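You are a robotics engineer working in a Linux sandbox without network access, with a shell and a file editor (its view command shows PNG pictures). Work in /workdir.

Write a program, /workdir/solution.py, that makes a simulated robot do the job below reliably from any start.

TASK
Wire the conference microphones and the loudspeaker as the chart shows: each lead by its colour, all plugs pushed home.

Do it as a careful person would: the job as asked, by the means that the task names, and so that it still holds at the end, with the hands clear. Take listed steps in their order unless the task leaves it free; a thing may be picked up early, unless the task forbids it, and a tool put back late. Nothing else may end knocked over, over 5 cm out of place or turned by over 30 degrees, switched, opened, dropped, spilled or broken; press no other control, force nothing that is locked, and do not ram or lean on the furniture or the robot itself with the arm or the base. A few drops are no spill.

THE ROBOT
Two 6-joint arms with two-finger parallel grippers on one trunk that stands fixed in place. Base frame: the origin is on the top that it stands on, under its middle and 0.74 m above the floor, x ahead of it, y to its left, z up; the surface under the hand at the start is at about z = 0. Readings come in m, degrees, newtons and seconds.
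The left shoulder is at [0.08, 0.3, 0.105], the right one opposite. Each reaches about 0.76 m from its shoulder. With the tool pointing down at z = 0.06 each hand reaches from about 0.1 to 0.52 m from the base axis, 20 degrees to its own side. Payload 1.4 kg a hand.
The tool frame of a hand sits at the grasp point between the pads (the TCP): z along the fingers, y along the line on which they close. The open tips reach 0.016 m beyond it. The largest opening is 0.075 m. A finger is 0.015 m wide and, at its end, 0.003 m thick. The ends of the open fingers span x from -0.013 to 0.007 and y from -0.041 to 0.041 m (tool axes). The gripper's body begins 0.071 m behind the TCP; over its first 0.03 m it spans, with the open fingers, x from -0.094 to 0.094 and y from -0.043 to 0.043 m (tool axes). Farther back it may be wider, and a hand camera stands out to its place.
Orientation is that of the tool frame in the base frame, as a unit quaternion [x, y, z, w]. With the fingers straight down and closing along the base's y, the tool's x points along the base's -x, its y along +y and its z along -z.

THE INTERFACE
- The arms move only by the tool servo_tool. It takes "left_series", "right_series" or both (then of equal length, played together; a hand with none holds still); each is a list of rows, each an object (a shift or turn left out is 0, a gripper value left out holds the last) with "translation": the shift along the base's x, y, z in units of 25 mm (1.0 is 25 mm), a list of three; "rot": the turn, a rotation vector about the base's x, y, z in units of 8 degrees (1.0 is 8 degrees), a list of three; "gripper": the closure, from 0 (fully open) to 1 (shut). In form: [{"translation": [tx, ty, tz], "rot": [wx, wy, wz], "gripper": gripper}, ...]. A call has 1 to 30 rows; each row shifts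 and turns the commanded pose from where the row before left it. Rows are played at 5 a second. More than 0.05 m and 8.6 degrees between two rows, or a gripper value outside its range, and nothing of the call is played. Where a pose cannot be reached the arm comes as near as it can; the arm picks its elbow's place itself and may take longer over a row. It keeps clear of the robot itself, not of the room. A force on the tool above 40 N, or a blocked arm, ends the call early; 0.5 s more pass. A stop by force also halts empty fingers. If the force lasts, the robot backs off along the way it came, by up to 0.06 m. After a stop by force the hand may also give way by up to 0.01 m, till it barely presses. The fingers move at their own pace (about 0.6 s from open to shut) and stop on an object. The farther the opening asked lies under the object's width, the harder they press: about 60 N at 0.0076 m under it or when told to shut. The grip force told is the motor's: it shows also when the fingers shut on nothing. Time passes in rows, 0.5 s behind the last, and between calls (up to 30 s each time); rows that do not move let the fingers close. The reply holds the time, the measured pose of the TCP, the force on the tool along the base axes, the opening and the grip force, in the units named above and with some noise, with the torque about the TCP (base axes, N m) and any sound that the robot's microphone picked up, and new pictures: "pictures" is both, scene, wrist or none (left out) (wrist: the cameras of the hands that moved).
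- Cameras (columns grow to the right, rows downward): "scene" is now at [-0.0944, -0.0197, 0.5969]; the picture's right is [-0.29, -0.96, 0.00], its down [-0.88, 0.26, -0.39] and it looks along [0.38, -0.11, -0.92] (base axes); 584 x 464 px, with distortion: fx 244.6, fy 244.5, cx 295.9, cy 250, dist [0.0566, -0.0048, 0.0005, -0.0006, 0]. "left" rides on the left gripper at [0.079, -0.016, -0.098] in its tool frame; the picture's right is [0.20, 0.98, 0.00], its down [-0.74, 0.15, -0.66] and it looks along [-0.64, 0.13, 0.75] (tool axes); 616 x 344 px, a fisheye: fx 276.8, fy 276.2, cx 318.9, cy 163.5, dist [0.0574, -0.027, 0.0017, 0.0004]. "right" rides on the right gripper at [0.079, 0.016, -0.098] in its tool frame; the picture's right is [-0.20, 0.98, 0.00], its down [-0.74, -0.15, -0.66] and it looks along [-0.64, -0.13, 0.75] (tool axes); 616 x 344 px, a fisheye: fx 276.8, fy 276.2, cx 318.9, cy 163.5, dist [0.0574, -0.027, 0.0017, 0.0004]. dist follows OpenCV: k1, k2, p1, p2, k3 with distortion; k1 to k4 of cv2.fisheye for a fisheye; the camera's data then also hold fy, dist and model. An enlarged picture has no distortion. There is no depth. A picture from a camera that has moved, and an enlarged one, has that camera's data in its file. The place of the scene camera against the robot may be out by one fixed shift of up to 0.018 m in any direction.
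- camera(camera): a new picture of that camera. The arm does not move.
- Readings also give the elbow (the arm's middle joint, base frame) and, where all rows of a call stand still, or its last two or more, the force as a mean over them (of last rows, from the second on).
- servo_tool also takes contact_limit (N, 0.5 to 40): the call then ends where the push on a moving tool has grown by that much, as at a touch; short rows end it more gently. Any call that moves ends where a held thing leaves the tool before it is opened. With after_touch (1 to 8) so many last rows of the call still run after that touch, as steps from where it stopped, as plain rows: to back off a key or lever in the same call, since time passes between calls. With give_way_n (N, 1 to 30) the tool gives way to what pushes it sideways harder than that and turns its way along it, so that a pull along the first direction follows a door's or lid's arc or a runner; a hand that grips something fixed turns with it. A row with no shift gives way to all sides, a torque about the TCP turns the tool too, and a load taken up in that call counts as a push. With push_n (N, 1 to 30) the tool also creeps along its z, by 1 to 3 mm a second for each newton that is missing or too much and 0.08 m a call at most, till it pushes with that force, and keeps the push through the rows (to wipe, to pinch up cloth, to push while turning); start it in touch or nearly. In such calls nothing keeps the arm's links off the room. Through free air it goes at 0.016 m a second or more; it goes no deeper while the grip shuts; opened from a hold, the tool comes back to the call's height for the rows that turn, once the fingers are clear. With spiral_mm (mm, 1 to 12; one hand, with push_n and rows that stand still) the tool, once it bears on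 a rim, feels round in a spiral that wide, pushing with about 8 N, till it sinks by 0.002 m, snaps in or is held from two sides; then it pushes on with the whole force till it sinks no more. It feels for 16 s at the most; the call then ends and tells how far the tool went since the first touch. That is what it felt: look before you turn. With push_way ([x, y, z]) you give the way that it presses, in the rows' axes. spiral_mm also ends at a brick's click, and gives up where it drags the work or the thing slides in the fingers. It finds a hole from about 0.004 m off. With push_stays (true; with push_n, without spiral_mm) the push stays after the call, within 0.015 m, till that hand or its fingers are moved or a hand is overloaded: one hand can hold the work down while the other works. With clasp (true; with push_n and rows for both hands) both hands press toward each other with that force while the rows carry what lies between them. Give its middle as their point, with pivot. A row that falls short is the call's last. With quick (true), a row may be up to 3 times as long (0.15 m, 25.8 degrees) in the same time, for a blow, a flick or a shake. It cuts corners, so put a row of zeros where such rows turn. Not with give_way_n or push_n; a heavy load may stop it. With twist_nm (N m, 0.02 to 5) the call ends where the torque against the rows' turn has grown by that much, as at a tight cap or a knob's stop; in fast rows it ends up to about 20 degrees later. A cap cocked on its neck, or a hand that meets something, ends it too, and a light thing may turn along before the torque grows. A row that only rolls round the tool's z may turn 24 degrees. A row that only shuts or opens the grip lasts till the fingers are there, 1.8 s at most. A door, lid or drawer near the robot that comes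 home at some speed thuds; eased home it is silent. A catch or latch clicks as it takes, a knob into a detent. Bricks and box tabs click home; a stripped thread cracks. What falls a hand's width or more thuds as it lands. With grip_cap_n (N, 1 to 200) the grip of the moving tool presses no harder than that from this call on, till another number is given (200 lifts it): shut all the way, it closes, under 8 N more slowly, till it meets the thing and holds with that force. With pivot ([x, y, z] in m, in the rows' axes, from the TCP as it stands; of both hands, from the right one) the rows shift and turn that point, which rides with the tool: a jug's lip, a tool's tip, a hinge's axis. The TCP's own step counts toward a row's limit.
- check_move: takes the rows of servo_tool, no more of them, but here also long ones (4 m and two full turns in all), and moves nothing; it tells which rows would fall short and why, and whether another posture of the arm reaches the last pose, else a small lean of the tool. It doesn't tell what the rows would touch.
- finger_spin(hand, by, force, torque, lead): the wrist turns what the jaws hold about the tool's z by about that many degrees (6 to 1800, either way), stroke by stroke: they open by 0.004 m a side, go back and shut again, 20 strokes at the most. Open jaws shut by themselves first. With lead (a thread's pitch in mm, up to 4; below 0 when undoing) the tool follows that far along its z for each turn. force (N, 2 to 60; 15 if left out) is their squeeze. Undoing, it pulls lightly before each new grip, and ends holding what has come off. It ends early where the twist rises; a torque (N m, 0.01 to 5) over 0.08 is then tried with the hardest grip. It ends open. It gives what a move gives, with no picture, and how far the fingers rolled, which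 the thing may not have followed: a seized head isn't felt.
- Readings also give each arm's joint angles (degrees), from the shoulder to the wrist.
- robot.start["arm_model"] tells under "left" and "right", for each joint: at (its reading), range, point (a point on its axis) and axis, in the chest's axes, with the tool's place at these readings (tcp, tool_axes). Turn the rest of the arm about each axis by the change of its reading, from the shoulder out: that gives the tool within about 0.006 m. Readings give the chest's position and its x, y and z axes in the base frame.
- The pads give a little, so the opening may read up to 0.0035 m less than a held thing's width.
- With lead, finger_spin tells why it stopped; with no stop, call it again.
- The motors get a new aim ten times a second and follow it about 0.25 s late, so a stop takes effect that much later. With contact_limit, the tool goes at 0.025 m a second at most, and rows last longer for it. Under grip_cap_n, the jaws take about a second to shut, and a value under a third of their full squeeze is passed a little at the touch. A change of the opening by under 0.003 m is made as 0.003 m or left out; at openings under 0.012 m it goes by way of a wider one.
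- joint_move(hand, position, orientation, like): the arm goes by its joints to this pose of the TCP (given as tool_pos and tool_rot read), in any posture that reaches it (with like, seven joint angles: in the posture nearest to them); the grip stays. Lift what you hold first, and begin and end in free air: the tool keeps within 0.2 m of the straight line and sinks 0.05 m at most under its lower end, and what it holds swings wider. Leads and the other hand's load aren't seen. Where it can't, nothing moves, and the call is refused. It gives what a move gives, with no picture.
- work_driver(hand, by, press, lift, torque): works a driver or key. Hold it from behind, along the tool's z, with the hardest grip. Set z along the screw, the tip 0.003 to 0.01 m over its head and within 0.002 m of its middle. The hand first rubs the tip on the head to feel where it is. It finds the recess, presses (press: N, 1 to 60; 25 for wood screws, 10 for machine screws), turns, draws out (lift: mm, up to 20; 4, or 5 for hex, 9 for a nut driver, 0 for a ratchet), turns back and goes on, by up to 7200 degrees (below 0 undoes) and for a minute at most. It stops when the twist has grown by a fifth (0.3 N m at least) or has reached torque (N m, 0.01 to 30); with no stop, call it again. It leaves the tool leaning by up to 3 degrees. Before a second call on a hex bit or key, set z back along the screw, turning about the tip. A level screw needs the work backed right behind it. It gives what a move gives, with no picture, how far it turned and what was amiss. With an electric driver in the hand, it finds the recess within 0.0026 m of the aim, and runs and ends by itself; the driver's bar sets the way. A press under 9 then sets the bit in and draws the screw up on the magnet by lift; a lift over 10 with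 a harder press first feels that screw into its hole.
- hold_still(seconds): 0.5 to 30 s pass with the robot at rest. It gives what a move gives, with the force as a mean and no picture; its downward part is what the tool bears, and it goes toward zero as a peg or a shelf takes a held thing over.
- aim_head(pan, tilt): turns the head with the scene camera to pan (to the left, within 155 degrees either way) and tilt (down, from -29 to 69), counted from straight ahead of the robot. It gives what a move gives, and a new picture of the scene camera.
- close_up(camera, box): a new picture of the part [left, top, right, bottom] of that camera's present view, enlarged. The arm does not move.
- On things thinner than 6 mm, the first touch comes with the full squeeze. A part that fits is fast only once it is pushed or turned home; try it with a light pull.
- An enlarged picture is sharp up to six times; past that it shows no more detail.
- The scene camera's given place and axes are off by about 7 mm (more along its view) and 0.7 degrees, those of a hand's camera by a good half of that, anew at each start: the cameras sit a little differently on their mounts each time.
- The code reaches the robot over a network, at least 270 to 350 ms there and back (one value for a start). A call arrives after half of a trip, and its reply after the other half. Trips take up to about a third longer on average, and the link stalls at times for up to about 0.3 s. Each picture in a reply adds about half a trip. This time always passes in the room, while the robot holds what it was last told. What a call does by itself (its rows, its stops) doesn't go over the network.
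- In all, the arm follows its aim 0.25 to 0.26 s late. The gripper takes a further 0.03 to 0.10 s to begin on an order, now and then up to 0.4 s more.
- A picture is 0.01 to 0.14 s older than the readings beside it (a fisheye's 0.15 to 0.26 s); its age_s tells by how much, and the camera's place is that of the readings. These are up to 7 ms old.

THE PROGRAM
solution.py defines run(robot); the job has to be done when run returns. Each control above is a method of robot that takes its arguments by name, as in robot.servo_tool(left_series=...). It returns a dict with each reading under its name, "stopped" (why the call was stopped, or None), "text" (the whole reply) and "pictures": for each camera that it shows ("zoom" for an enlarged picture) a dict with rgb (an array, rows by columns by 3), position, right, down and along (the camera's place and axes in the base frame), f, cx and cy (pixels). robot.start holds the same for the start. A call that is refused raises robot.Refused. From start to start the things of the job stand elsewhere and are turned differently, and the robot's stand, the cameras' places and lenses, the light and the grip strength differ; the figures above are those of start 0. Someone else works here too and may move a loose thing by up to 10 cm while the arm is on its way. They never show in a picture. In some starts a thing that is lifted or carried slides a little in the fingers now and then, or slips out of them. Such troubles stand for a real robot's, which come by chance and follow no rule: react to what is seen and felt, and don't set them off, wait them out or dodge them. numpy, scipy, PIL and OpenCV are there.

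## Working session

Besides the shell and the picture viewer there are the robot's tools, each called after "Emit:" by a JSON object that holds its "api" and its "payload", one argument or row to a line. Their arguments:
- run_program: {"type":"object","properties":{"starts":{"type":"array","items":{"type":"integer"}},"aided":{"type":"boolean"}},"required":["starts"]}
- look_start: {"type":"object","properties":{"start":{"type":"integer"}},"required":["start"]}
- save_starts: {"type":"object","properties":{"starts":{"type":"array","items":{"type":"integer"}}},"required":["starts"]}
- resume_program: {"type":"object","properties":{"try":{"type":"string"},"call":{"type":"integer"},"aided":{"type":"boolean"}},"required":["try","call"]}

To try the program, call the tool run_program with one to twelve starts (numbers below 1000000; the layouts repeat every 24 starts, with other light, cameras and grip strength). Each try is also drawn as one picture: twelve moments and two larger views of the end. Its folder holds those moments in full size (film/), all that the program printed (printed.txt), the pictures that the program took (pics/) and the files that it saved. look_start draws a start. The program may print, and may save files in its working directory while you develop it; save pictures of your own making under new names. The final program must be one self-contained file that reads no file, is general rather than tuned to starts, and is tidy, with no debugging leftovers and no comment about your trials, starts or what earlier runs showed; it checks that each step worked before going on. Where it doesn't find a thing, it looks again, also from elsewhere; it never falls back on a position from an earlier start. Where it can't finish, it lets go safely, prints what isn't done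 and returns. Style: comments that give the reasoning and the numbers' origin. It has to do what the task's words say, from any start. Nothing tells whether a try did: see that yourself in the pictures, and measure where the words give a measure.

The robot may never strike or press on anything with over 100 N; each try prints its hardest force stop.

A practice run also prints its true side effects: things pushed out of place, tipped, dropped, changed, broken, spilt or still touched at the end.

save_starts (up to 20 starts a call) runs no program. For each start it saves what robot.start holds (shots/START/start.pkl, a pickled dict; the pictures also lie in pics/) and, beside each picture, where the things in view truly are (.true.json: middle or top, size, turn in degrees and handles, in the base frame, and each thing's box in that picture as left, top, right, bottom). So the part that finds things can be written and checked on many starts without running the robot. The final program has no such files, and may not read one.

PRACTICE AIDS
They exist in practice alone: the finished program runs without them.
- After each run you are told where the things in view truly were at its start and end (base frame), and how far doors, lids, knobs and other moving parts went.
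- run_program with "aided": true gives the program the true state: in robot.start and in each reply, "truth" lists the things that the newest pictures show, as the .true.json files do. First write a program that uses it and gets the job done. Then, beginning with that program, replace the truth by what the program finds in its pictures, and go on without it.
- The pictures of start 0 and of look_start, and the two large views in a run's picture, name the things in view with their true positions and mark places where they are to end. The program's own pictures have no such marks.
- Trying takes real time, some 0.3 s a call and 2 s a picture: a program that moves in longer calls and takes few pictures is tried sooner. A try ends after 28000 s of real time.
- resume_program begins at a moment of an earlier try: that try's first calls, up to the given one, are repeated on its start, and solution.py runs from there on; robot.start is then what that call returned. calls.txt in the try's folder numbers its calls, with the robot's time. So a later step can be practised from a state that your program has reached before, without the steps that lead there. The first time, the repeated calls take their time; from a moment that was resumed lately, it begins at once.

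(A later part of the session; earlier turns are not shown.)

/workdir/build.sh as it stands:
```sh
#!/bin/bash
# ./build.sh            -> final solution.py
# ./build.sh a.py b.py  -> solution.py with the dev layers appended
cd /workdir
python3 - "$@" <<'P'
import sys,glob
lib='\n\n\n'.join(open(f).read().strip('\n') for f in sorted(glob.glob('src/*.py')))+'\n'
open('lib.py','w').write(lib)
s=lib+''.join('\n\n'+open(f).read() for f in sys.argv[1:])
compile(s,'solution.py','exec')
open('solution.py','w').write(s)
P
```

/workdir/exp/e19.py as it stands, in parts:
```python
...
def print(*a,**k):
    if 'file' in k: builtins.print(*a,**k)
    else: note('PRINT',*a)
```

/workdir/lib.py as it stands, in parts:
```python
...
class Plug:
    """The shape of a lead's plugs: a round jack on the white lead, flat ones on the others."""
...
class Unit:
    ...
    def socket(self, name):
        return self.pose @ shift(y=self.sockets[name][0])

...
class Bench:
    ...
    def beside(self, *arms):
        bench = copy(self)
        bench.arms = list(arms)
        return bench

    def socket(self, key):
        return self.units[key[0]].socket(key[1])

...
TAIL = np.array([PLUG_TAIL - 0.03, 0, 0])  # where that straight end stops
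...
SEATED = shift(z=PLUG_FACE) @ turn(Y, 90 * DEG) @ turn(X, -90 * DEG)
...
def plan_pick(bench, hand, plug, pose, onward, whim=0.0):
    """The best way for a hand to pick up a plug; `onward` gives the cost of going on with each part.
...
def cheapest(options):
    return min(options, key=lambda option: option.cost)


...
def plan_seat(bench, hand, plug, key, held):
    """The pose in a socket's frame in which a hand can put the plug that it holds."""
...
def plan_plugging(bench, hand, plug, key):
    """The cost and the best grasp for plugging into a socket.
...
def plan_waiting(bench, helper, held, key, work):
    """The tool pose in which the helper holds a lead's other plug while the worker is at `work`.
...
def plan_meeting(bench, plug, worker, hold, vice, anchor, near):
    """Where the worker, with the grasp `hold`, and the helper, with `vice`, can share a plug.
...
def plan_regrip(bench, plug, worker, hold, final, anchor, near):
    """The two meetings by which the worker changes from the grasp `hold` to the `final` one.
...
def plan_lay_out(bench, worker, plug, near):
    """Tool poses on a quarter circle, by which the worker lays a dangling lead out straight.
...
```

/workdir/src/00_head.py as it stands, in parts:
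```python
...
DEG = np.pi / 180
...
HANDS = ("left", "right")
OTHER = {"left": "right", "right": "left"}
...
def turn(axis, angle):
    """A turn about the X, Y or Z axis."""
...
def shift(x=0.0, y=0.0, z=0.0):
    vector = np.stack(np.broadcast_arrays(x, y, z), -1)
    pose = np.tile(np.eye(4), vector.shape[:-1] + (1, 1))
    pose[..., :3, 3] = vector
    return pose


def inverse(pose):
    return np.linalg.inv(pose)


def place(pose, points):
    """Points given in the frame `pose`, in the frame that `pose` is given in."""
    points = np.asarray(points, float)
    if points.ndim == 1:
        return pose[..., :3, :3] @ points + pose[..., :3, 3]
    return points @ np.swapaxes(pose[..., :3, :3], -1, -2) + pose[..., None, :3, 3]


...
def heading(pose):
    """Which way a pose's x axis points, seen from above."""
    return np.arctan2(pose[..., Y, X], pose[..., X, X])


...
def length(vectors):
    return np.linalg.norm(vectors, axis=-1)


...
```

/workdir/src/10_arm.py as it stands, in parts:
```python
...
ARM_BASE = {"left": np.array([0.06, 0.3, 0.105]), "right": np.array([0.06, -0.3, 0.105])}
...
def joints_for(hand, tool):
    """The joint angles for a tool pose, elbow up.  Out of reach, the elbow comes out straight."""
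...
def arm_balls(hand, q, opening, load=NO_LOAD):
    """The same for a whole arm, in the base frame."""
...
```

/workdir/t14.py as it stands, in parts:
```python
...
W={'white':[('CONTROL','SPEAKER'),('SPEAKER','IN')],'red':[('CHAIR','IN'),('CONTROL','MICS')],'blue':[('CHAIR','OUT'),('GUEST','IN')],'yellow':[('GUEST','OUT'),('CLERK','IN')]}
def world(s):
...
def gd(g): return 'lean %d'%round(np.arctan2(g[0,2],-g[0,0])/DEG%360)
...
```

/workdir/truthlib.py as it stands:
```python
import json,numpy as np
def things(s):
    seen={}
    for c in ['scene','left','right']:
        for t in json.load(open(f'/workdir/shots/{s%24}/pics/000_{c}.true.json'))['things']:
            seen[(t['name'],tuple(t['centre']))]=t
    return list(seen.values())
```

```bash
cd /workdir && cat src/80_sight.py src/85_hands.py
```

```text
# ------------------------------------------------------------------------------------------------
# What the head camera finds on the table
# ------------------------------------------------------------------------------------------------

TILE = 0.22  # the radius of a view with about a pixel to the millimetre
TILES = grid((0.46, 0.22, 0.7), (0, -0.28, 0.28, -0.56, 0.56), 0.02).reshape(-1, 3)


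class Lookout:
    def __init__(self, rig, bench):
        self.rig, self.bench = rig, bench
        self.pan = None
        self.duds = []  # the places where a hand has gone for a plug in vain

    def view(self, middle, radius):
        """Turns the head only for what lies far to a side, where the lens is least true."""
        pan = 30 * round(np.arctan2(middle[Y], middle[X] + 0.3) / (75 * DEG))
        if pan != self.pan:
            self.rig.call("aim_head", pan=pan, tilt=50)
            self.pan = pan
        return head_view(self.rig, middle, radius, self.bench.head_fix)

    def find_units(self):
        """Search the table for all units.  Their known height shows the camera's error in that."""
        units, sightings = self.bench.units, []
        for middle in TILES:
            view = self.view(middle, TILE)
            sightings += sight_units(view, middle, 0.3, units.values())
            fits = best_sightings(sightings)
            if sum(fit.support > 0.75 for fit in fits.values()) == len(units):
                break
        if len(fits) < len(units):
            raise Setback(f"not in sight: {', '.join(set(units) - set(fits))}")
        height = np.median([fit.pose[Z, 3] for fit in fits.values()])
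        for name, fit in fits.items():
            units[name].pose = at_level(view, fit.pose, height)
        self.bench.correct(UP * (UNIT_HEIGHT - height))
        self.bench.mark_row()

    def read_chart(self):
        row = self.bench.row
        units = sorted(self.bench.units.values(), key=lambda unit: -unit.pose[:3, 3] @ row[:3, Y])
        guess = row @ CHART_FOOT @ shift(z=0.2)
        return Chart(units).read(self.view(guess[:3, 3], TILE), guess)

    def review(self, unit):
        """Follow a unit that has been moved, and strike off plugs that are no longer in it."""
        bench = self.bench
        plugs = {key: Plug(colour) for key, colour in bench.plugged.items() if key[0] == unit.name}
        middle = unit.pose[:3, 3]
        view = self.view(middle, TILE)
        fit = locate(view, unit, unit.pose @ turn(Z, np.array([0, -6, 6]) * DEG),
                     (30, 30, 5, 0.01, 0.01, 8), 0.02,
                     [place(bench.socket(key) @ SEATED, plug.body) for key, plug in plugs.items()])
        if fit.support < 0.65:
            sightings = sight_units(view, middle, TILE, bench.units.values())
            fit = clearly_better(fit, best_sightings(sightings).get(unit.name, fit))
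        if fit.support < 0.5:  # something hides it; the hand's camera will have to find it
            return
        unit.pose = at_level(view, fit.pose, UNIT_HEIGHT)
        for key, plug in plugs.items():
            seated = bench.socket(key) @ SEATED
            if fit_outline(view, plug, seated, (2, 2, 2, 1, 1, 1), 3 * MM).support < 0.3:
                del bench.plugged[key]

    def loose_plugs(self, plug, near, count):
        """The poses of up to `count` plugs that lie about, sought first `near` a point."""
        fits = []
        for middle in [near, *TILES[np.argsort(length(TILES - near))[:7]]]:
            view = self.view(middle, TILE)
            for pixel in plug_spots(view, plug.colour, view.scale(middle)):
                fits += [fit_loose_plug(view, plug, pixel, level)
                         for level in self.levels(view, pixel)]
            found = []
            for fit in sorted(fits, key=lambda fit: -self.trust(fit)):
                pixel = view.pixels(fit.pose[:3, 3])
                if fit.support > 0.58 and all(length(view.pixels(other.pose[:3, 3]) - pixel)
                                              > 0.012 * view.scale(middle) for other in found):
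                    found.append(fit)
            if sum(self.trust(fit) > 0.72 for fit in found) >= count:
                break
        return [fit.pose for fit in found[:count] if self.trust(fit) > self.trust(found[0]) - 0.2]

    def trust(self, fit):
        return fit.support - 0.06 * sum(length(fit.pose[:3, 3] - dud) < 0.015 for dud in self.duds)

    def levels(self, view, pixel):
        """What a loose plug that is seen at a pixel may rest on: the table, or a unit's top."""
        bench = self.bench
        for level in (0, UNIT_HEIGHT):
            spot = view.at_height(pixel, level + PLUG_RADIUS)
            sight = np.linspace(spot, (spot + view.eye) / 2, 100)
            borne = level == 0 or min(box_distance(spot, *each) for each in bench.casings()) < 0.012
            in_sight = min(box_distance(sight, *each).min() for each in bench.boxes()) > -7 * MM
            if borne and in_sight and all(
                    length(sight - place(bench.socket(key), SEATED[:3, 3])).min() > 0.015
                    for key in bench.plugged):
                yield level

    def crosses_another(self, colour, near):
        """Whether a lead touches one of the others that still lie on the table."""
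        view = self.view(near, TILE)
        scale = view.scale(near)
        own = ndimage.binary_dilation(lead_mask(view, colour, scale), iterations=round(3 * MM * scale))
        rows, columns = np.indices(own.shape)
        spots = view.at_height(np.dstack([columns, rows]), 0)
        own &= place(inverse(self.bench.row), spots)[..., X] < UNIT_FRONT - 0.03  # not the labels
        return any(np.sum(own & lead_mask(view, other, scale)) > 3 for other in COLOURS
                   if other != colour and other not in self.bench.plugged.values())


def at_level(view, pose, height):
    """A pose, slid along the line of sight to a height."""
    middle = pose[:3, 3]
    return shift(*view.at_height(view.pixels(middle), height) - middle) @ pose
# ------------------------------------------------------------------------------------------------
# Handling a plug
# ------------------------------------------------------------------------------------------------

# What the shut jaws read on each part, in mm: across the plug's y, across its z, and how far a
# reading may be from that.  The pads give by about a millimetre.
FLAT_WIDTHS = {"body": (16.0, 14.1, 1.6), "nose": (10.5, 7.0, 1.6), "boot": (7.0, 7.0, 4.0)}
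ROUND_WIDTHS = {"body": (13.5, 13.5, 1.8), "boot": (7.0, 7.0, 4.0)}


def turned_like(pose, other, angles=(0, 180)):
    """A plug's pose, rolled by that one of some angles which brings it nearest to another."""
    options = pose @ turn(X, np.array(angles) * DEG)
    return options[(options[:, :3, :3] * other[:3, :3]).sum((1, 2)).argmax()]


def squared(held, angles):
    """A plug's pose in the tool frame after the jaws have centred it and squared it up."""
    pitch = np.arctan2(-held[Z, X], held[X, X])
    return turned_like(shift(held[X, 3], 0, held[Z, 3]) @ turn(Y, pitch), held, angles)


class Hands:
    def __init__(self, rig, bench):
        self.rig, self.bench = rig, bench
        self.plug = None  # the shape that is being handled
        self.anchor = None  # where its cable is fast, if the other end is in
        self.held = {}  # hand -> the plug's pose in its tool frame
        self.engaged = set()  # the hands whose fingers are round the plug, open or shut
        self.mismatch = dict.fromkeys(HANDS, np.zeros(3))  # how far off a hand finds the other

    # -- moving ----------------------------------------------------------------------------------

    def fold(self, hand):
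        """Lift a hand from where it starts and fold the arm, before anything is known of the room."""
        rig = self.rig
        tool, q = rig.tool(hand), rig.joints(hand)
        out = length(tool[:2, 3] - ARM_BASE[hand][:2])
        stops = [q, rest_joints(hand, q[0], out, min(tool[Z, 3] + 0.06, 0.3), 12 * DEG),
                 rest_joints(hand, q[0], out, 0.3, 40 * DEG), rest_joints(hand)]
        rig.follow(hand, np.vstack([joint_line(hand, a, b) for a, b in zip(stops, stops[1:])]))

    def calibrate(self, hand):
        """Find how the camera sits on a hand, against one background after another."""
        rig = self.rig
        for pitch, yaw in ((58, 0), (72, 0), (50, 0), (85, 0), (65, 20), (65, -20)):
            posture = rest_joints(hand, yaw * DEG, 0.24, 0.37, pitch * DEG)
            rig.follow(hand, joint_line(hand, rig.joints(hand), posture), FULL_OPENING)
            backdrop = hand_view(rig, hand, 0.27, 0.07)
            sightings = []
            for opening in (0.04, 0.012):
                opening = rig.grip(hand, opening)
                view = hand_view(rig, hand, 0.27, 0.07)
                sightings.append((view, rig.tool(hand), opening, fingertip_pixels(view, backdrop)))
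            rig.grip(hand, FULL_OPENING)
            fix = None if any(s[-1] is None for s in sightings) else fit_mount(sightings)
            if fix is not None:
                rig.mount[hand] = fix @ rig.mount[hand]
                rig.follow(hand, joint_line(hand, rig.joints(hand), rest_joints(hand)))
                return
        raise Setback(f"the {hand} camera does not show its fingertips")

    def travel(self, hand, goal, opening=None):
        """Go to joint angles by a free way; with a plug, slowly and within its cable's reach."""
        rig = self.rig

        def room(q):
            balls = rig.balls(hand, q)
            gaps = [self.bench.clearance(balls), ball_clearance(balls, rig.balls(OTHER[hand]))]
            if hand in self.held and self.anchor is not None:
                tail = place(tool_pose(hand, q) @ self.held[hand], TAIL)
                gaps.append(LEASH + 0.04 - length(tail - self.anchor))
            return np.min(gaps, 0)

        if np.abs(goal - rig.joints(hand)).max() > 1.5 * DEG:
            pace = 0.015 if hand in self.held else 0.03
            rig.follow(hand, plan_route(hand, rig.joints(hand), goal, room, pace), opening)

    def stand_off(self, hand, tool):
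        self.travel(hand, nearest_joints(hand, tool @ STAND_OFF), LOOK_OPENING)

    def rest(self, hand):
        self.travel(hand, rest_joints(hand))

    def shake_free(self, hand):
        """Lift a held plug by its lead's whole length, so that a lead across it slides off."""
        q = self.rig.joints(hand)
        self.travel(hand, np.r_[rest_joints(hand, q[0], 0.27, 0.42, 70 * DEG)[:5], q[5]])

    # -- gripping --------------------------------------------------------------------------------

    def look_at_plug(self, hand, guess, reach=0.012, enough=0.5):
        """The plug's pose as a hand's camera sees it, when it may be `reach` from a guess."""
        view = hand_view(self.rig, hand, 0.3 + 5 * reach, 0.15)
        fit = seek_plug(view, self.plug, guess, self.rig.finger_solids(hand), reach, enough)
        if fit.support < 0.45:
            raise Setback(f"the {hand} camera does not show the {self.plug.colour} plug")
        return fit.pose

    def close_in(self, hand, pose, hold, opening=NEAR_OPENING):
        """Steer the open jaws round the plug, looking again after each move."""
        rig = self.rig
        self.engaged.add(hand)
        for back, tolerance in ((0.02, 0.11 * opening), (0.0, 2 * MM)):
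            for _ in range(4):
                rig.glide(hand, pose @ hold @ shift(z=-back), opening=opening)
                pose = self.look_at_plug(hand, pose)
                distance, angle = gap(*(tool @ shift(z=FINGERTIP[0, Z]) for tool in
                                        (rig.tool(hand), pose @ hold @ shift(z=-back))))
                if distance < tolerance and angle < 5 * DEG:
                    break
                tolerance *= 1.25
            if distance > tolerance:
                raise Setback(f"the {hand} hand does not get to the plug")
        return pose

    def take(self, hand, pose, part):
        """Shut the jaws on a part of the plug; their opening shows which way round it is."""
        rig = self.rig
        held = inverse(rig.tool(hand)) @ pose
        width = rig.grip(hand, 0.0) / MM
        *widths, leeway = (ROUND_WIDTHS if self.plug.is_round else FLAT_WIDTHS)[part]
        off = np.abs(width - np.array(widths))
        if off.min() > leeway:
            raise Setback(f"the {hand} hand shut on {width:.1f} mm, not on a plug's {part}")
        self.hold(hand, squared(held, [90 * k for k in range(4) if off[k % 2] == off.min()]))

    def hold(self, hand, held):
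        self.held[hand] = held
        axis = place(held, grid(np.linspace(-0.03, self.plug.tip - 0.005, 7), 0, 0))
        self.rig.load[hand] = np.c_[axis, np.full(len(axis), PLUG_RADIUS)]

    def check_hold(self, hand, view):
        """Follow a plug that has slid in the jaws: along the pads, or turning between them.

        Its own cable, or a glint, can draw a fit aside, so the pose from the time of the grip is
        kept unless another one fits clearly better.
        """
        tool, covers = self.rig.tool(hand), self.rig.finger_solids(hand)
        pose = tool @ self.held[hand]
        fit = fit_outline(view, self.plug, pose, (0.01, 0.1, 0.01, 0.01, 0.01, 0.01), 0, covers,
                          axes=tool)
        if fit.support < 0.85:
            pads = tool @ shift(z=0.01)
            turned = pads @ turn(Y, np.array([0, -15, 15, -30, 30]) * DEG) @ inverse(pads) @ pose
            slid = locate(view, self.plug, turned, (2, 0.1, 2, 0.01, 2, 0.01), 0.009, covers, tool)
            if slid.support > max(fit.support + 0.1, 0.6):
                fit = slid
                self.hold(hand, inverse(tool) @ slid.pose)
        if fit.support < 0.3:
            raise Setback(f"the {self.plug.colour} plug is no longer in place in the fingers")

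    def let_go(self, hand, opening=NEAR_OPENING):
        """Open the jaws and draw them straight back."""
        rig = self.rig
        if rig.opening(hand) < opening - 10 * MM:
            rig.grip(hand, opening)
        self.held.pop(hand, None)
        self.engaged.discard(hand)
        rig.load[hand] = NO_LOAD
        path = joints_for(hand, rig.tool(hand) @ shift(z=np.linspace(-0.01, -0.06, 6)))
        rig.follow(hand, np.clip(path, JOINT_LOW, JOINT_HIGH))

    def lay_down(self, hand, near):
        tool = plan_lay_down(self.bench, hand, self.plug, self.held[hand], near, self.anchor)
        self.travel(hand, nearest_joints(hand, shift(z=0.03) @ tool))
        self.rig.glide(hand, tool, 0.005)
        self.let_go(hand)

    def pick(self, hand, pose, pick, plan):
        """Pick up a plug.  If from close by it proves to lie otherwise, `plan` makes a new pick."""
        rig = self.rig
        for _ in range(3):
            self.stand_off(hand, pose @ pick.grasp)
            seen = self.look_at_plug(hand, pose, 0.035, 0.8)
            if gap(seen, pose)[1] < 16 * DEG:
                break
            pose = shift(*(pose - seen)[:3, 3]) @ seen
            pose[Z, 3] -= min(place(pose, self.plug.corners)[:, Z].min(), 0)
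            pick = plan(hand, pose)
        seen = self.close_in(hand, seen, pick.grasp, pick.opening)
        self.take(hand, seen, pick.part)
        if gap(seen, pose)[0] < 0.035:  # else somebody has moved it
            self.bench.correct((seen - pose)[:3, 3] * [0.3, 0.3, 0])
        rig.glide(hand, shift(z=0.05) @ rig.tool(hand))
        return pick.part

    def pass_to(self, taker, meeting, part):
        rig, giver = self.rig, OTHER[taker]
        self.held[giver] = turned_like(self.held[giver], inverse(meeting.grasps[giver]))
        self.travel(giver, nearest_joints(giver, meeting.pose @ inverse(self.held[giver])))
        for last_try in (False, True):
            pose = rig.tool(giver) @ self.held[giver]
            guess = shift(*self.mismatch[taker]) @ pose
            self.stand_off(taker, guess @ meeting.grasps[taker])
            self.plug.jaws = rig.finger_solids(giver, inverse(self.held[giver]))
            try:
                seen = self.look_at_plug(taker, guess, 0.035)
                seen = self.close_in(taker, seen, meeting.grasps[taker])
                self.take(taker, seen, part)
                break
            except Setback:
                if last_try or rig.opening(giver) < 2 * MM:
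                    raise
            finally:
                self.plug.jaws = ()
            self.let_go(taker)
            self.check_hold(giver, hand_view(rig, giver, 0.45, 0.15))
        error = 0.8 * (seen - pose)[:3, 3]
        self.mismatch = {taker: error, giver: -error}
        self.let_go(giver)
```

```bash
cd /workdir && cat src/87_plugging.py src/90_job.py exp/dbg.py; cat t14.py; cat summ.py; cat nn.sh
```

```text
# ------------------------------------------------------------------------------------------------
# Plugging in
# ------------------------------------------------------------------------------------------------

# The tip comes down a little behind the hole, leaning so that its front corner is lowest, and is
# then drawn toward the robot till it drops in.  (Pushed the other way, the leaning hand would wedge
# it against the plate.)  The nose's chamfer takes care of some 2.5 mm to either side.
TOUCH_DOWN, TILT = 3.5, -4


class Plugging:
    """One plug's way into a socket.  Places are those of its tip in the socket's frame, in mm."""

    def __init__(self, hands, hand, key):
        self.hands, self.rig, self.plug = hands, hands.rig, hands.plug
        self.hand, self.key = hand, key
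        self.unit = replace(hands.bench.units[key[0]])  # as this hand sees it, with its arm's errors
        self.cost, self.seat = plan_seat(hands.bench, hand, self.plug, key, inverse(hands.held[hand]))
        self.home = (PLUG_FACE - self.plug.tip) / MM
        self.snaps = None  # those that had been heard before this plug touched its socket

    def tool_for(self, x, y, z, tilt=0):
        return (self.unit.socket(self.key[1]) @ shift(x * MM, y * MM, z * MM) @ turn(Y, tilt * DEG)
                @ shift(z=-self.home * MM) @ self.seat @ inverse(self.hands.held[self.hand]))

    def point(self):
        return place(self.hands.held[self.hand], [self.plug.tip, 0, 0])

    def tip(self):
        frame = inverse(self.unit.socket(self.key[1])) @ self.rig.tool(self.hand)
        return place(frame, self.point()) / MM

    def look(self, first=False):
        """Where the tip is, from one picture that shows both the plug and the unit."""
        rig, hand, unit = self.rig, self.hand, self.unit
        view = hand_view(rig, hand, 0.45, 0.15)
        self.hands.check_hold(hand, view)
        pose = rig.tool(hand) @ self.hands.held[hand]
        covers = rig.finger_solids(hand) + [place(pose, self.plug.body), place(pose, self.plug.nose)]
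        guesses = (guesses_round(view, unit.pose, range(-36, 37, 12), (0, -5, 5)) if first
                   else guesses_round(view, unit.pose, (0, -7, 7)))
        fit = locate(view, unit, guesses, (20, 20, 20, 4, 4, 4), 0.04 if first else 0.015, covers)
        if fit.support < 0.45:
            raise Setback(f"the {hand} camera does not show {unit.name}")
        unit.pose = fit.pose
        return self.tip()

    def stroke(self, *stops):
        """Move through stops: (row, x, y, z, tilt, newtons toward the back, newtons upward)."""
        rows, *columns = np.array(stops).T
        x, y, z, tilt, *forces = (np.interp(np.arange(rows[-1]) + 1, rows, each) for each in columns)
        self.rig.stroke(self.hand, self.tool_for(x, y, z, tilt), self.point(),
                        np.transpose(forces) @ self.unit.pose[:3, [X, Z]].T)

    def press(self, force):
        self.rig.press(self.hand, self.point(), -force * self.unit.pose[:3, Z])

    def aim(self, aside):
        """Hover over the socket.  Coming from `aside` wipes a cable that lies there off it."""
        with suppress(Setback):
            self.rig.glide(self.hand, self.tool_for(-4, aside, 15), 0.008)
        self.rig.glide(self.hand, self.tool_for(TOUCH_DOWN, 0, 10, TILT), 0.008)
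        for _ in range(5):
            if np.all(np.abs(self.look() - (TOUCH_DOWN, 0, 6)) < (2.5, 1.5, 6)):
                break
            self.rig.glide(self.hand, self.tool_for(TOUCH_DOWN, 0, 5, TILT), 0.008)

    def enter(self, y):
        """Feel for the hole along a line, and push the plug in till it snaps."""
        self.snaps = self.rig.snaps
        # Metal on the plate has a friction of nearly 1, so the pull is as strong as the push.
        with suppress(Setback):
            self.stroke((0, TOUCH_DOWN, y, self.tip()[Z], TILT, 0, 0), (4, TOUCH_DOWN, y, 0, TILT, 0, 0),
                        (6, TOUCH_DOWN, y, -1, TILT, -1, -3), (20, -8, y, -2, TILT, -3, -3),
                        (28, -2, y, -6, 0, 0, -5))
        x, y, z = self.look()
        if z > -2:
            return
        if z > self.home + 12:
            with suppress(Setback):
                self.stroke((0, x, y, z, 0, 0, -5), (10, x, y, self.home + 4, 0, 0, -5))
        # Push fits take up to 24 N, and the joints' friction swallows up to 8.  The robot takes an
        # arm for blocked if its command runs ahead by much more than 3 N in one call.
        for force in range(8, 36, 3):
            if self.rig.snaps == self.snaps:
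                self.press(force)

    def is_home(self):
        self.press(0)
        return self.rig.snaps > self.snaps

    def withdraw(self):
        """Pull straight out, more gently than would lift the unit."""
        x, y, z = self.tip()
        if z < 0:
            self.stroke((0, x, y, z, 0, 0, 2), (10, x, y, 0, 0, 0, 2), (14, x, y, 12, 0, 0, 0))
        else:
            self.rig.glide(self.hand, self.tool_for(x, y, 12), 0.004)

    def run(self, side):
        """Put the plug in and push it home; its cable is to be kept to one `side` (1: the left)."""
        hands = self.hands
        hands.travel(self.hand, nearest_joints(self.hand, self.tool_for(-50, 30 * side, 42)))
        self.look(first=True)
        for aside, y in ((45, 0), (30, 0), (-30, 1.5), (0, -1.5)):
            self.aim(aside * side)
            with suppress(Setback):
                self.enter(y)
            if self.is_home():
                hands.bench.plugged[self.key] = self.plug.colour
                return hands.let_go(self.hand)
            with suppress(Setback):
                self.withdraw()
            if self.look()[Z] < -2:  # carrying it off would drag the unit along
                self.press(3)
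                hands.let_go(self.hand)
                break
        raise Setback(f"the {self.plug.colour} plug does not snap into {' '.join(self.key)}")
# ------------------------------------------------------------------------------------------------
# The job
# ------------------------------------------------------------------------------------------------

TRIES = 8  # for each plug; after half of them the other plugs get their turn first


def persist(step, *arguments):
    """Try a step up to three times."""
    for _ in range(2):
        with suppress(Setback):
            return step(*arguments)
    return step(*arguments)


class Job:
    def __init__(self, robot):
        self.rig, self.bench = Rig(robot), Bench()
        self.lookout, self.hands = Lookout(self.rig, self.bench), Hands(self.rig, self.bench)
        self.wiring = {}  # (unit, socket) -> colour
        self.tries = Counter()  # by (unit, socket)

    def prepare(self):
        for hand in HANDS:
            persist(self.hands.fold, hand)
        for hand in HANDS:
            persist(self.hands.calibrate, hand)
        persist(self.lookout.find_units)
        self.wiring = persist(self.lookout.read_chart)

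    def partner(self, key):
        """The socket at the other end of a socket's lead."""
        return next(other for other, colour in self.wiring.items()
                    if colour == self.wiring[key] and other != key)

    def missing(self):
        """The sockets that still lack their plugs, in the order in which to do them.

        The middle leads come first, which clears the table where the hands meet.  The round plugs
        come last, as they may have to be laid down on a free table.
        """
        def rank(key):
            own, other = (length(self.bench.socket(each)[:2, 3] - BETWEEN_ARMS)
                          for each in (key, self.partner(key)))
            return self.tries[key] // (TRIES // 2), Plug(self.wiring[key]).is_round, own + other, own

        return sorted((key for key in self.wiring if key not in self.bench.plugged), key=rank)

    def work(self):
        while True:
            for unit in self.bench.units.values():
                self.lookout.review(unit)
            keys = [key for key in self.missing() if self.tries[key] < TRIES]
            if not keys:
                return
            try:
                self.connect(keys[0])
            except Setback as setback:
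                print(f"{' '.join(keys[0])}: {setback}")
            self.tries[keys[0]] += 1
            persist(self.clear_hands, keys[0])

    def before(self, key):
        """A point on the table in front of a lead's sockets."""
        middle = (self.bench.socket(key) + self.bench.socket(self.partner(key)))[:3, 3] / 2
        return middle - 0.12 * self.bench.row[:3, X] - UP * (UNIT_HEIGHT - PLUG_RADIUS)

    def connect(self, key):
        """Bring a plug into a socket, or at least lay it down better than it was."""
        bench, hands, other = self.bench, self.hands, self.partner(key)
        plug = hands.plug = Plug(self.wiring[key])
        anchored = other in bench.plugged
        hands.anchor = place(bench.socket(other) @ SEATED, TAIL) if anchored else None
        crossed = not anchored and self.lookout.crosses_another(
            plug.colour, self.before(key) - 0.07 * bench.row[:3, X])
        poses = self.lookout.loose_plugs(plug, self.before(key), 2 - anchored)
        if not poses:
            raise Setback(f"no loose {plug.colour} plug is in sight")
        toward_other = (bench.socket(other) - bench.socket(key))[:3, 3]
        whim = min(self.tries[key], 4)

        def plan(hand, pose):
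            pick = plan_pick(bench, hand, plug, pose, key, whim)
            if pick.cost == np.inf:
                raise Setback(f"the {hand} hand cannot get at the {plug.colour} plug")
            return pick

        # Of two plugs, that on the socket's side is the better one: the lead then needs no twist.
        options = [(hand, pose, plan_pick(bench, hand, plug, pose, key, whim))
                   for hand in HANDS for pose in poses]
        costs = [pick.cost + 400 * pose[:3, 3] @ toward_other + whim * RANDOM.random()
                 for _, pose, pick in options]
        if min(costs) == np.inf:
            raise Setback(f"neither hand can get at the {plug.colour} plug")
        worker, pose, pick = options[np.argmin(costs)]
        self.lookout.duds.append(pose[:3, 3])
        part = hands.pick(worker, pose, pick, plan)
        self.lookout.duds.pop()
        if crossed:
            hands.shake_free(worker)
        cost, final = plan_plugging(bench, worker, plug, key)
        if part == "body" and not plug.is_round and cost < Plugging(hands, worker, key).cost:
            other_end = hands.anchor if anchored else np.mean(poses, 0)[:3, 3]
            meetings = plan_hand_over(bench, worker, inverse(hands.held[worker]), final, other_end,
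                                      anchored)
            hands.pass_to(OTHER[worker], meetings[0], "nose")
            hands.pass_to(worker, meetings[1], "body")
            hands.rest(OTHER[worker])
        plugging = Plugging(hands, worker, key)
        if part == "body" and plugging.cost < np.inf:
            side = np.sign(toward_other @ bench.row[:3, Y])
            plugging.run(-side if anchored else side)

    def clear_hands(self, key):
        """Lay down what is still held, and fold the arms."""
        rig, hands = self.rig, self.hands
        holding = [hand for hand in hands.held if rig.opening(hand) > 2 * MM][:1]
        for hand in sorted(HANDS, key=lambda hand: hand in holding):
            if hand in holding:
                with suppress(Setback):
                    hands.lay_down(hand, self.before(key))
            if hand in hands.engaged:
                hands.let_go(hand)
            hands.rest(hand)


def run(robot):
    job = Job(robot)
    try:
        job.prepare()
        job.work()
    except Setback as setback:
        print(f"Cannot go on: {setback}")
    if not job.wiring:
        print("Not done: no lead is plugged in")
    for key in job.missing():
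        print(f"Not done: the {job.wiring[key]} lead is not in {' '.join(key)}")
import pickle,time
np.set_printoptions(precision=1,suppress=True,linewidth=200)
LOG=[]
_logf=None
def dump(e):
    global _logf
    if _logf is None: _logf=open('log.pkl','wb')
    pickle.dump(e,_logf);_logf.flush()
def note(*a):
    with open('notes.txt','a') as f: print('[%d]'%len(LOG),*a,file=f)
_call=Rig.call
def _c(s,control,**k):
    r=_call(s,control,**k)
    e=dict(name=control,k=k,told={h:q.copy() for h,q in s.told.items()},r={a:b for a,b in s.reading.items() if a!='pictures'},pics=list(r['pictures']),mount=dict(s.mount),truth=r.get('truth'))
    LOG.append(control);e['n']=len(LOG);dump(e)
    known=('t','left_','right_','chest','head','stopped','text','pictures','truth')
    ex={a:b for a,b in r.items() if not (a in known or a.startswith(known[1:5]) or 'joints allow' in a or 'stops so far' in a)}
    if control=='servo_tool' and (ex or r['stopped']): note('EXTRA',r['stopped'],ex)
    return r
Rig.call=_c
_follow=Rig.follow
def _f(s,hand,path,*a,**k):
    q0=s.joints(hand);lag=s.lag[hand].copy()
    r=_follow(s,hand,path,*a,**k)
    dump(dict(name='follow',n=len(LOG),hand=hand,q0=q0,path=path,q1=s.joints(hand),lag=lag))
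    return r
Rig.follow=_f
import os,sys,copy
_NP=[0]
def _draw(view,shape,pose,text,covers=(),half=.04,size=300):
    c=view.pixels(pose[:3,3]);h=half*view.scale(pose[:3,3])
    if isinstance(shape,(Unit,Chart)) or h>view.size[0]/2: c=view.size/2;h=view.size[0]/2
    k=size/(2*h);off=c-h
    im=cv2.warpAffine(cv2.GaussianBlur(view.rgb,(0,0),max(.3,.3/k)),np.array([[k,0,(-off[0]+.5)*k-.5],[0,k,(-off[1]+.5)*k-.5]]),(size,size))
    im=np.clip(im*1.25,0,255).astype(np.uint8)
    P,n,_=shape.outline(view,pose);H=hidden(view,place(pose,P),covers)
    for p,hh in zip((view.pixels(place(pose,P))-off+.5)*k-.5,H):
        x,y=int(round(p[0])),int(round(p[1]))
        if 0<=x<size and 0<=y<size: im[y,x]=(255,0,255) if hh else (0,255,0)
    cv2.putText(im,text,(2,12),0,.45,(255,255,255))
    os.makedirs('f',exist_ok=True);_NP[0]+=1
    cv2.imwrite('fit_%03d_%d.jpg'%(len(LOG),_NP[0]),im[:,:,::-1],[cv2.IMWRITE_JPEG_QUALITY,95,cv2.IMWRITE_JPEG_SAMPLING_FACTOR,cv2.IMWRITE_JPEG_SAMPLING_FACTOR_444])
U6=np.repeat([MM,DEG],3)
_locate=locate
def locate(view,shape,guesses,doubt,reach,covers=(),*a,**k):
    f=_locate(view,shape,guesses,doubt,reach,covers,*a,**k)
    dump(dict(name='locate',n=len(LOG),shape=getattr(shape,'colour',None) or getattr(shape,'name','CHART'),guesses=guesses,doubt=doubt,reach=reach,covers=covers,cam=view.pose,pose=f.pose,support=f.support,by=sys._getframe(1).f_code.co_name))
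    if view.eye[0]>0:
        _draw(view,shape,f.pose,'%d %.2f'%(len(LOG),f.support),covers)
        note('  fit %.2f'%f.support,to_vector(inverse(guesses[0])@f.pose)/U6)
    return f
def wrapm(cls,name,show=False):
    fn=getattr(cls,name)
    def w(s,*a,**k):
        note(name,*[x for x in a if isinstance(x,(str,tuple))],'t=%.0f'%s.rig.reading['t'])
        r=fn(s,*a,**k)
        if show: note('  ->',r)
        return r
    setattr(cls,name,w)
def checkpoint(job,**extra):
    d=lambda o:{k:v for k,v in o.__dict__.items() if k not in('rig','bench','robot','units','hands','lookout','plug')}
    st=dict(rig=d(job.rig),units={n:u.pose for n,u in job.bench.units.items()},bench=d(job.bench),job=d(job),hands=d(job.hands),lookout=d(job.lookout),plug=job.hands.plug and job.hands.plug.colour,extra=extra)
    pickle.dump(st,open('ck%d.pkl'%len(LOG),'wb'));note('CHECKPOINT')
def restore(robot,file):
    st=pickle.load(open(file,'rb'));job=Job.__new__(Job);job.rig=Rig.__new__(Rig);job.rig.__dict__.update(st['rig']);job.rig.robot=robot
    job.bench=Bench();job.bench.__dict__.update(st['bench']);job.__dict__.update(st['job'])
    job.hands=Hands(job.rig,job.bench);job.lookout=Lookout(job.rig,job.bench);job.hands.__dict__.update(st['hands']);job.lookout.__dict__.update(st['lookout'])
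    job.hands.plug=st['plug'] and Plug(st['plug'])
    for n,p in st['units'].items(): job.bench.units[n].pose=p
    LOG.extend([0]*int(file.split('ck')[-1][:-4]))
    return job,st['extra']
for _n in ('pick','pass_to','let_go','lay_down','shake_free'): wrapm(Hands,_n)
def eul(p): return '%s(%d,%d,%d)'%(np.round(p[:3,3]*1e3).astype(int),*Rotation.from_matrix(p[:3,:3]).as_euler('ZYX',degrees=True))
_take=Hands.take
def _t(s,hand,pose,part):
    h0=inverse(s.rig.tool(hand))@pose
    try: _take(s,hand,pose,part)
    finally: note('take',hand,part,'%.1f'%(s.rig.opening(hand)*1e3),h0[:3,3]*1e3,'lean %.0f'%(np.arctan2(h0[2,0],-h0[0,0])/DEG))
Hands.take=_t
_las=Plugging.look
def _l(s,*a,**k):
    r=_las(s,*a,**k)
    P=inverse(s.unit.pose)@s.rig.tool(s.hand)@s.hands.held[s.hand]
    note('   tip',r,'axis',P[:2,0]/DEG,'yaw %.1f'%(np.arctan2(P[1,1],P[0,1])/DEG));return r
Plugging.look=_l
_ih=Plugging.is_home
def _ihh(s):
    r=_ih(s);note('HOME' if r else 'NOT HOME',s.key,'t=%.0f'%s.rig.reading['t']);return r
Plugging.is_home=_ihh
wrapm(Plugging,'run')
_press=Rig.press
def _p(s,hand,point,force):
    _press(s,hand,point,force);note('   press %.0f'%length(force),s.reading.get(hand+'_force'),'z %.1f'%(s.tool(hand)[2,3]*1e3))
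Rig.press=_p
_connect=Job.connect
LIMIT=[1e9]
class Enough(Exception): pass
def _cn(s,key):
    checkpoint(s);note('CONNECT',key,'t=%.0f'%s.rig.reading['t'])
    if s.rig.reading['t']>LIMIT[0]: raise Enough()
    try: _connect(s,key)
    except Setback as e:
        note('SETBACK',str(e)[:110]);shot(s,s.before(key),'setback');raise
Job.connect=_cn
def shot(job,p,name,r=.3):
    v=job.lookout.view(p+[0,0,.05],r);cv2.imwrite('%s_%03d.jpg'%(name,len(LOG)),v.rgb[:,:,::-1].astype(np.uint8))
_lp=Lookout.loose_plugs
def _lpp(s,*a,**k):
    r=_lp(s,*a,**k);note('loose',*[eul(p) for p in r]);return r
Lookout.loose_plugs=_lpp
_rv=Lookout.review
def _rvv(s,unit):
    P=unit.pose.copy();n=set(s.bench.plugged);_rv(s,unit);d,a=gap(P,unit.pose)
    if d==0 or d>.006 or a>3*DEG or n!=set(s.bench.plugged): note('REVIEW',unit.name,'%.0f mm %.0f deg'%(d*1e3,a/DEG),n-set(s.bench.plugged))
Lookout.review=_rvv
_work=Job.work
def _wk(s):
    try: _work(s)
    except Enough: pass
    finally:
        note('END',len(s.bench.plugged),'t=%.0f'%s.rig.reading['t']);shot(s,s.bench.row[:3,3],'end',.36)
Job.work=_wk
from dev import *
from lib import *
from truthlib import things
import time,sys
NM={'SPEAKER':'loudspeaker','CONTROL':'control unit','CHAIR':'chair microphone','GUEST':'guest microphone','CLERK':'clerk microphone'}
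W={'white':[('CONTROL','SPEAKER'),('SPEAKER','IN')],'red':[('CHAIR','IN'),('CONTROL','MICS')],'blue':[('CHAIR','OUT'),('GUEST','IN')],'yellow':[('GUEST','OUT'),('CLERK','IN')]}
def world(s):
    T=things(s);D={t['name']:t for t in T};b=Bench()
    for n in b.units:
        if NM[n] in D: t=D[NM[n]];b.units[n].pose=shift(*t['centre'][:2],.042)@turn(Z,(t['yaw']+90)*DEG)@shift(x=-.0286)
    if s in (20,23):
        d=glob.glob('runs/01[12]_start%d'%s)[0];S=[]
        V=[View(load(e['file'])) for e in readlog(d) if e['name']=='close_up'][:6]
        for v,m in zip(V,itertools.product((.25,.52),(-.34,0,.34))): S+=sight_units(v,m,.3,make_units().values())
        F=best_sightings(S);off=b.units['CONTROL'].pose[:3,3]-F['CONTROL'].pose[:3,3]
        for n in F: b.units[n].pose=shift(*off)@F[n].pose
    if b.units['CHAIR'].pose is None:
        P=b.units['GUEST'].pose.copy();P[:3,3]=.54*P[:3,3]+.46*b.units['CONTROL'].pose[:3,3];b.units['CHAIR'].pose=P
    b.mark_row()
    PL={c:[shift(*t['centre'][:2],.0075)@turn(Z,(t['yaw']+90)*DEG) for t in T if t['name']==c+' plug'] for c in W}
    return b,PL
def desc(H,w):
    v=H[0].grasps[OTHER[w]]
    return 'q%d s%d '%(abs(v[1,1])<.5,round(np.arccos(-v[0,2])/DEG))+' '.join('%s y%.0f d%.0f'%(np.round(m.pose[:3,3]*100).astype(int),heading(m.pose)/DEG,-np.arcsin(m.pose[2,0])/DEG) for m in H)
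def gd(g): return 'lean %d'%round(np.arctan2(g[0,2],-g[0,0])/DEG%360)
if __name__=='__main__':
  for s in map(int,sys.argv[1:]):
    b,PL=world(s)
    for c in W:
        pl=Plug(c);P=sorted(PL[c],key=lambda p:p[1,3]*(1 if c in('white','red') else -1))
        for i,key in enumerate(W[c]):
            out=[];t=time.time()
            K={h:plan_pick(b,h,pl,P[i],key) for h in HANDS};h=min(K,key=lambda h:K[h].cost);k=K[h]
            out.append('%s %.1f %s %s'%(h[0],k.cost,gd(k.grasp),k.part))
            try:
                if k.cost>DETOUR:
                    T=plan_lay_down(b,h,pl,inverse(k.grasp),place((b.socket(W[c][0])+b.socket(W[c][1]))/2,[-.12,0,-.035]),None);Q=T@inverse(k.grasp)
                    Q=shift(*Q[:2,3],.0075)@turn(Z,heading(Q));k2=plan_pick(b,h,pl,Q,key)
                    out.append('%s h%d lay %s h%d -> %.1f %s'%(P[i][:2,3]*100,heading(P[i])/DEG,Q[:2,3]*100,heading(Q)/DEG,k2.cost,gd(k2.grasp)))
                elif c!='white':
                    c1,fin=plan_plugging(b,h,pl,key)
                    H=plan_hand_over(b,h,k.grasp,fin,place(b.socket(W[c][0])@SEATED,TAIL) if i else P[1][:3,3],i==1)
                    out.append('%.1f %s %.1f %.1f %s sight %s'%(c1,gd(fin),H[0].cost,H[1].cost,desc(H,h),np.array([(m.pose@m.grasps[t])[2,:3]@LINE_OF_SIGHT for m,t in zip(H,(OTHER[h],h))])))
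            except Setback as e: out.append(str(e))
            print(s,c[0],i,' | '.join(out),'%.1fs'%(time.time()-t))
import sys,glob,re
short=lambda k:{'CONTROL':'CT','CHAIR':'CH','GUEST':'GU','CLERK':'CL','SPEAKER':'SP'}[k[0]]+'.'+k[1][:3]
for d in sorted(glob.glob('/workdir/runs/'+sys.argv[1]+'*'),key=lambda d:int(d.split('start')[1])):
    print('==',d.split('/')[-1],'L',int(d.split('start')[1])%24)
    cur=None;steps=''
    for l in open(d+'/notes.txt'):
        m=re.match(r'\[(\d+)\] (.*)',l)
        if not m: continue
        n,t=m.groups()
        if t.startswith('CONNECT') or t.startswith('END'):
            if cur and not (len(sys.argv)>2 and sys.argv[2]=='flat' and ('SP' in cur)) and not (len(sys.argv)>2 and sys.argv[2]=='white' and ('SP' not in cur)): print(cur,steps,res)
            if t.startswith('END'): print(t);cur=None;continue
            cur='%4s '%n+short(eval(t[8:t.index(')')+1]));steps='';res=''
        elif t.startswith('pick'): steps+='P'+t[5]
        elif t.startswith('pass_to'): steps+='>'
        elif t.startswith('shake'): steps+='S'
        elif t.startswith('run'): steps+='I'
        elif t.startswith('lay_down'): steps+='L'
        elif t.startswith('NOT HOME'): steps+='n'
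        elif t.startswith('HOME'): steps+='H'
        elif t.startswith('SETBACK'): res+=' [%s] '%n+t[8:70].replace('the ','')
        elif t.startswith('EXTRA'):
            if 'pop' in t: steps+='(pop)'
            elif 'thud' in t: steps+='(thud)'
            if not t.startswith('EXTRA None'): steps+='!'
        elif t.startswith('REVIEW') and 'set()' not in t: res+=' '+t
for a in "${@:2}"; do IFS=: read s a b <<< "$a"; echo -n "== $s: "; awk -F'[][]' -v a=$a -v b=$b '$2>=a && $2<=b' runs/$1_start$s/notes.txt | grep -v -e ' fit ' -e CHECKP | sed -E 's/ +/ /g; s/^\[[0-9]+\] press ([0-9]+) \[[^]]*\] z /p\1:/; s/ yaw.*//; s/\[ /[/g; s/EXTRA stopped in row [0-9]+ \([a-z ]+\): the//' | cut -c1-60 | tr '\n' ' '; echo; done
```

View /workdir/start0/pics/000_scene.png

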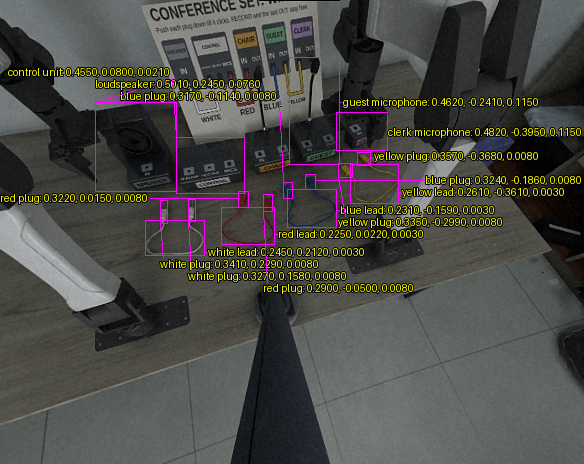

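```bash
cd /workdir && ./build.sh && cat > t32.py <<'E'
from t14 import *
def e3(p): return '%s y%.0f d%.0f'%(np.round(p[:3,3]*100).astype(int),heading(p)/DEG,-np.arcsin(p[2,0])/DEG)
for s in map(int,sys.argv[1:]):
    b,PL=world(s)
    b.clutter=np.array([[5,5,0.]])
    for c in W:
        pl=Plug(c);t=time.time();out=[]
        C={h:[plan_plugging(b,h,pl,k) for k in W[c]] for h in HANDS}
        out.append(' '.join('%s %.0f,%.0f'%(h[0],C[h][0][0],C[h][1][0]) for h in HANDS))
        for w in sorted(HANDS,key=lambda h:C[h][0][0]+C[h][1][0])[:1]:
          try:
            h=OTHER[w]
            keys=sorted(W[c],key=lambda k:length(b.socket(k)[:3,3]-ARM_BASE[h]))
            fin=[plan_plugging(b,w,pl,k)[1] for k in keys]
            k=cheapest([plan_pick(b,w,pl,p,{'body':0}) for p in PL[c]])
            kn=cheapest([plan_pick(b,h,pl,p,{'nose':0}) for p in PL[c]])
            out.append('pick %.1f %s nose %.1f'%(k.cost,gd(k.grasp),kn.cost))
            near=np.mean(PL[c],0)[:3,3]
            R=plan_regrip(b,pl,w,k.grasp,fin[0],None,near);out.append('re %.1f %.1f'%(R[0].cost,R[1].cost))
            arc,spot=plan_lay_out(b,w,pl,near)
            d=spot-arc[-1][:3,3];P=shift(*spot)@turn(Z,np.arctan2(d[1],d[0]))
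            kb=plan_pick(b.beside(arm_balls(w,joints_for(w,arc[-1]),.015)),h,pl,P,{'nose':0})
            out.append('out %s B %.1f %s'%(e3(P),kb.cost,gd(kb.grasp)))
            seat=plan_seat(b,w,pl,keys[0],inverse(fin[0]))
            work=b.socket(keys[0])@seat@fin[0]
            T=plan_waiting(b,h,inverse(kb.grasp),keys[0],work);out.append('wait %s'%e3(T@inverse(kb.grasp)))
            anc=place(b.socket(keys[0])@SEATED,TAIL)
            m=plan_meeting(b,pl,w,fin[1],kb.grasp,anc,None);out.append('meet %.1f'%m.cost+(' %s L%.0f'%(e3(m.pose),100*length(place(m.pose,TAIL)-anc)) if m.cost<np.inf else ''))
          except Setback as e: out.append(str(e))
        print(s,c[0],' | '.join(out),'%.0fs'%(time.time()-t),flush=True)
E
timeout 500 python3 t32.py 0 1 20
```

```text
0 w l 1,3 r 4,inf | pick 0.0 lean 20 nose inf | re 0.4 0.3 | out [32 19  1] y-110 d-0 B 0.0 lean 210 | wait [30  6  8] y-152 d-7 | meet 0.1 [38 11 12] y-91 d0 L5 3s
0 r l 3,1 r 3,1 | pick 0.0 lean 20 nose 2.5 | re 1.2 0.5 | out [31 -2  1] y-103 d-0 B 0.0 lean 210 | wait [ 30 -15   9] y-156 d-24 | meet 1.2 [28 -4 12] y-134 d5 L13 3s
0 b l 3,inf r 3,3 | pick 0.0 lean 20 nose 5.2 | re 1.2 0.3 | out [ 30 -15   1] y103 d-0 B 0.0 lean 210 | wait [33  1  8] y121 d-4 | meet 0.3 [ 36 -13  12] y86 d-7 L9 3s
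0 y l inf,inf r 3,3 | pick 0.0 lean 20 nose inf | re 1.3 0.7 | out [ 28 -24   1] y112 d-0 B 0.0 lean 210 | wait [ 32 -16   9] y138 d-15 | meet 0.3 [ 41 -23  12] y71 d-4 L5 2s
1 w l 1,3 r 5,inf | pick 1.0 lean 0 nose inf | re 0.7 0.3 | out [27 25  1] y-111 d-0 B 0.0 lean 210 | wait [31 10  9] y-141 d-18 | meet 0.2 [36 19 12] y-75 d1 L11 3s
1 r l 3,1 r 3,2 | pick 0.0 lean 20 nose 4.6 | re 1.2 0.3 | out [31 10  1] y-102 d-0 B 0.0 lean 210 | wait [ 31 -10   7] y-149 d-11 | meet 1.2 [28  0 12] y-126 d1 L14 2s
1 b l 3,inf r 3,3 | pick 0.0 lean 20 nose 8.4 | re 1.1 0.4 | out [30 -5  1] y98 d-0 B 0.0 lean 210 | wait [33  5  9] y129 d-12 | meet 1.0 [27 -7 12] y122 d-8 L14 2s
1 y l inf,inf r 3,3 | pick 0.3 lean 20 nose inf | re 1.2 0.3 | out [ 32 -21   1] y107 d-0 B 0.0 lean 210 | wait [ 32 -12   8] y139 d-10 | meet 0.3 [ 39 -20  12] y75 d-8 L6 2s
20 w l 2,5 r inf,inf | pick 0.0 lean 20 nose inf | re 1.7 1.1 | out [28 24  1] y-112 d-0 B 0.0 lean 210 | wait [42 25  9] y-178 d-21 | meet 0.7 [45 23 11] y-85 d-5 L14 4s
20 r l 3,1 r inf,inf | pick 0.0 lean 20 nose inf | re 2.6 2.9 | out [28 24  1] y-113 d-0 B 0.0 lean 210 | wait [27 11  9] y179 d-20 | meet 0.4 [35  9 12] y-93 d-4 L9 3s
20 b l 3,3 r inf,inf | pick 0.0 lean 20 nose 1.5 | re 1.3 0.7 | out [26 18  1] y-125 d-0 B 0.0 lean 210 | wait [17 -2  9] y-158 d-10 | meet 0.4 [35  7 12] y-98 d-10 L13 2s
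20 y l 3,3 r inf,inf | pick 0.0 lean 20 nose 7.2 | re 1.3 0.7 | out [24  6  1] y-138 d-0 B 0.0 lean 210 | wait [ 10 -14   9] y173 d-23 | meet 1.0 [16 -4 12] y-154 d-13 L14 2s
```

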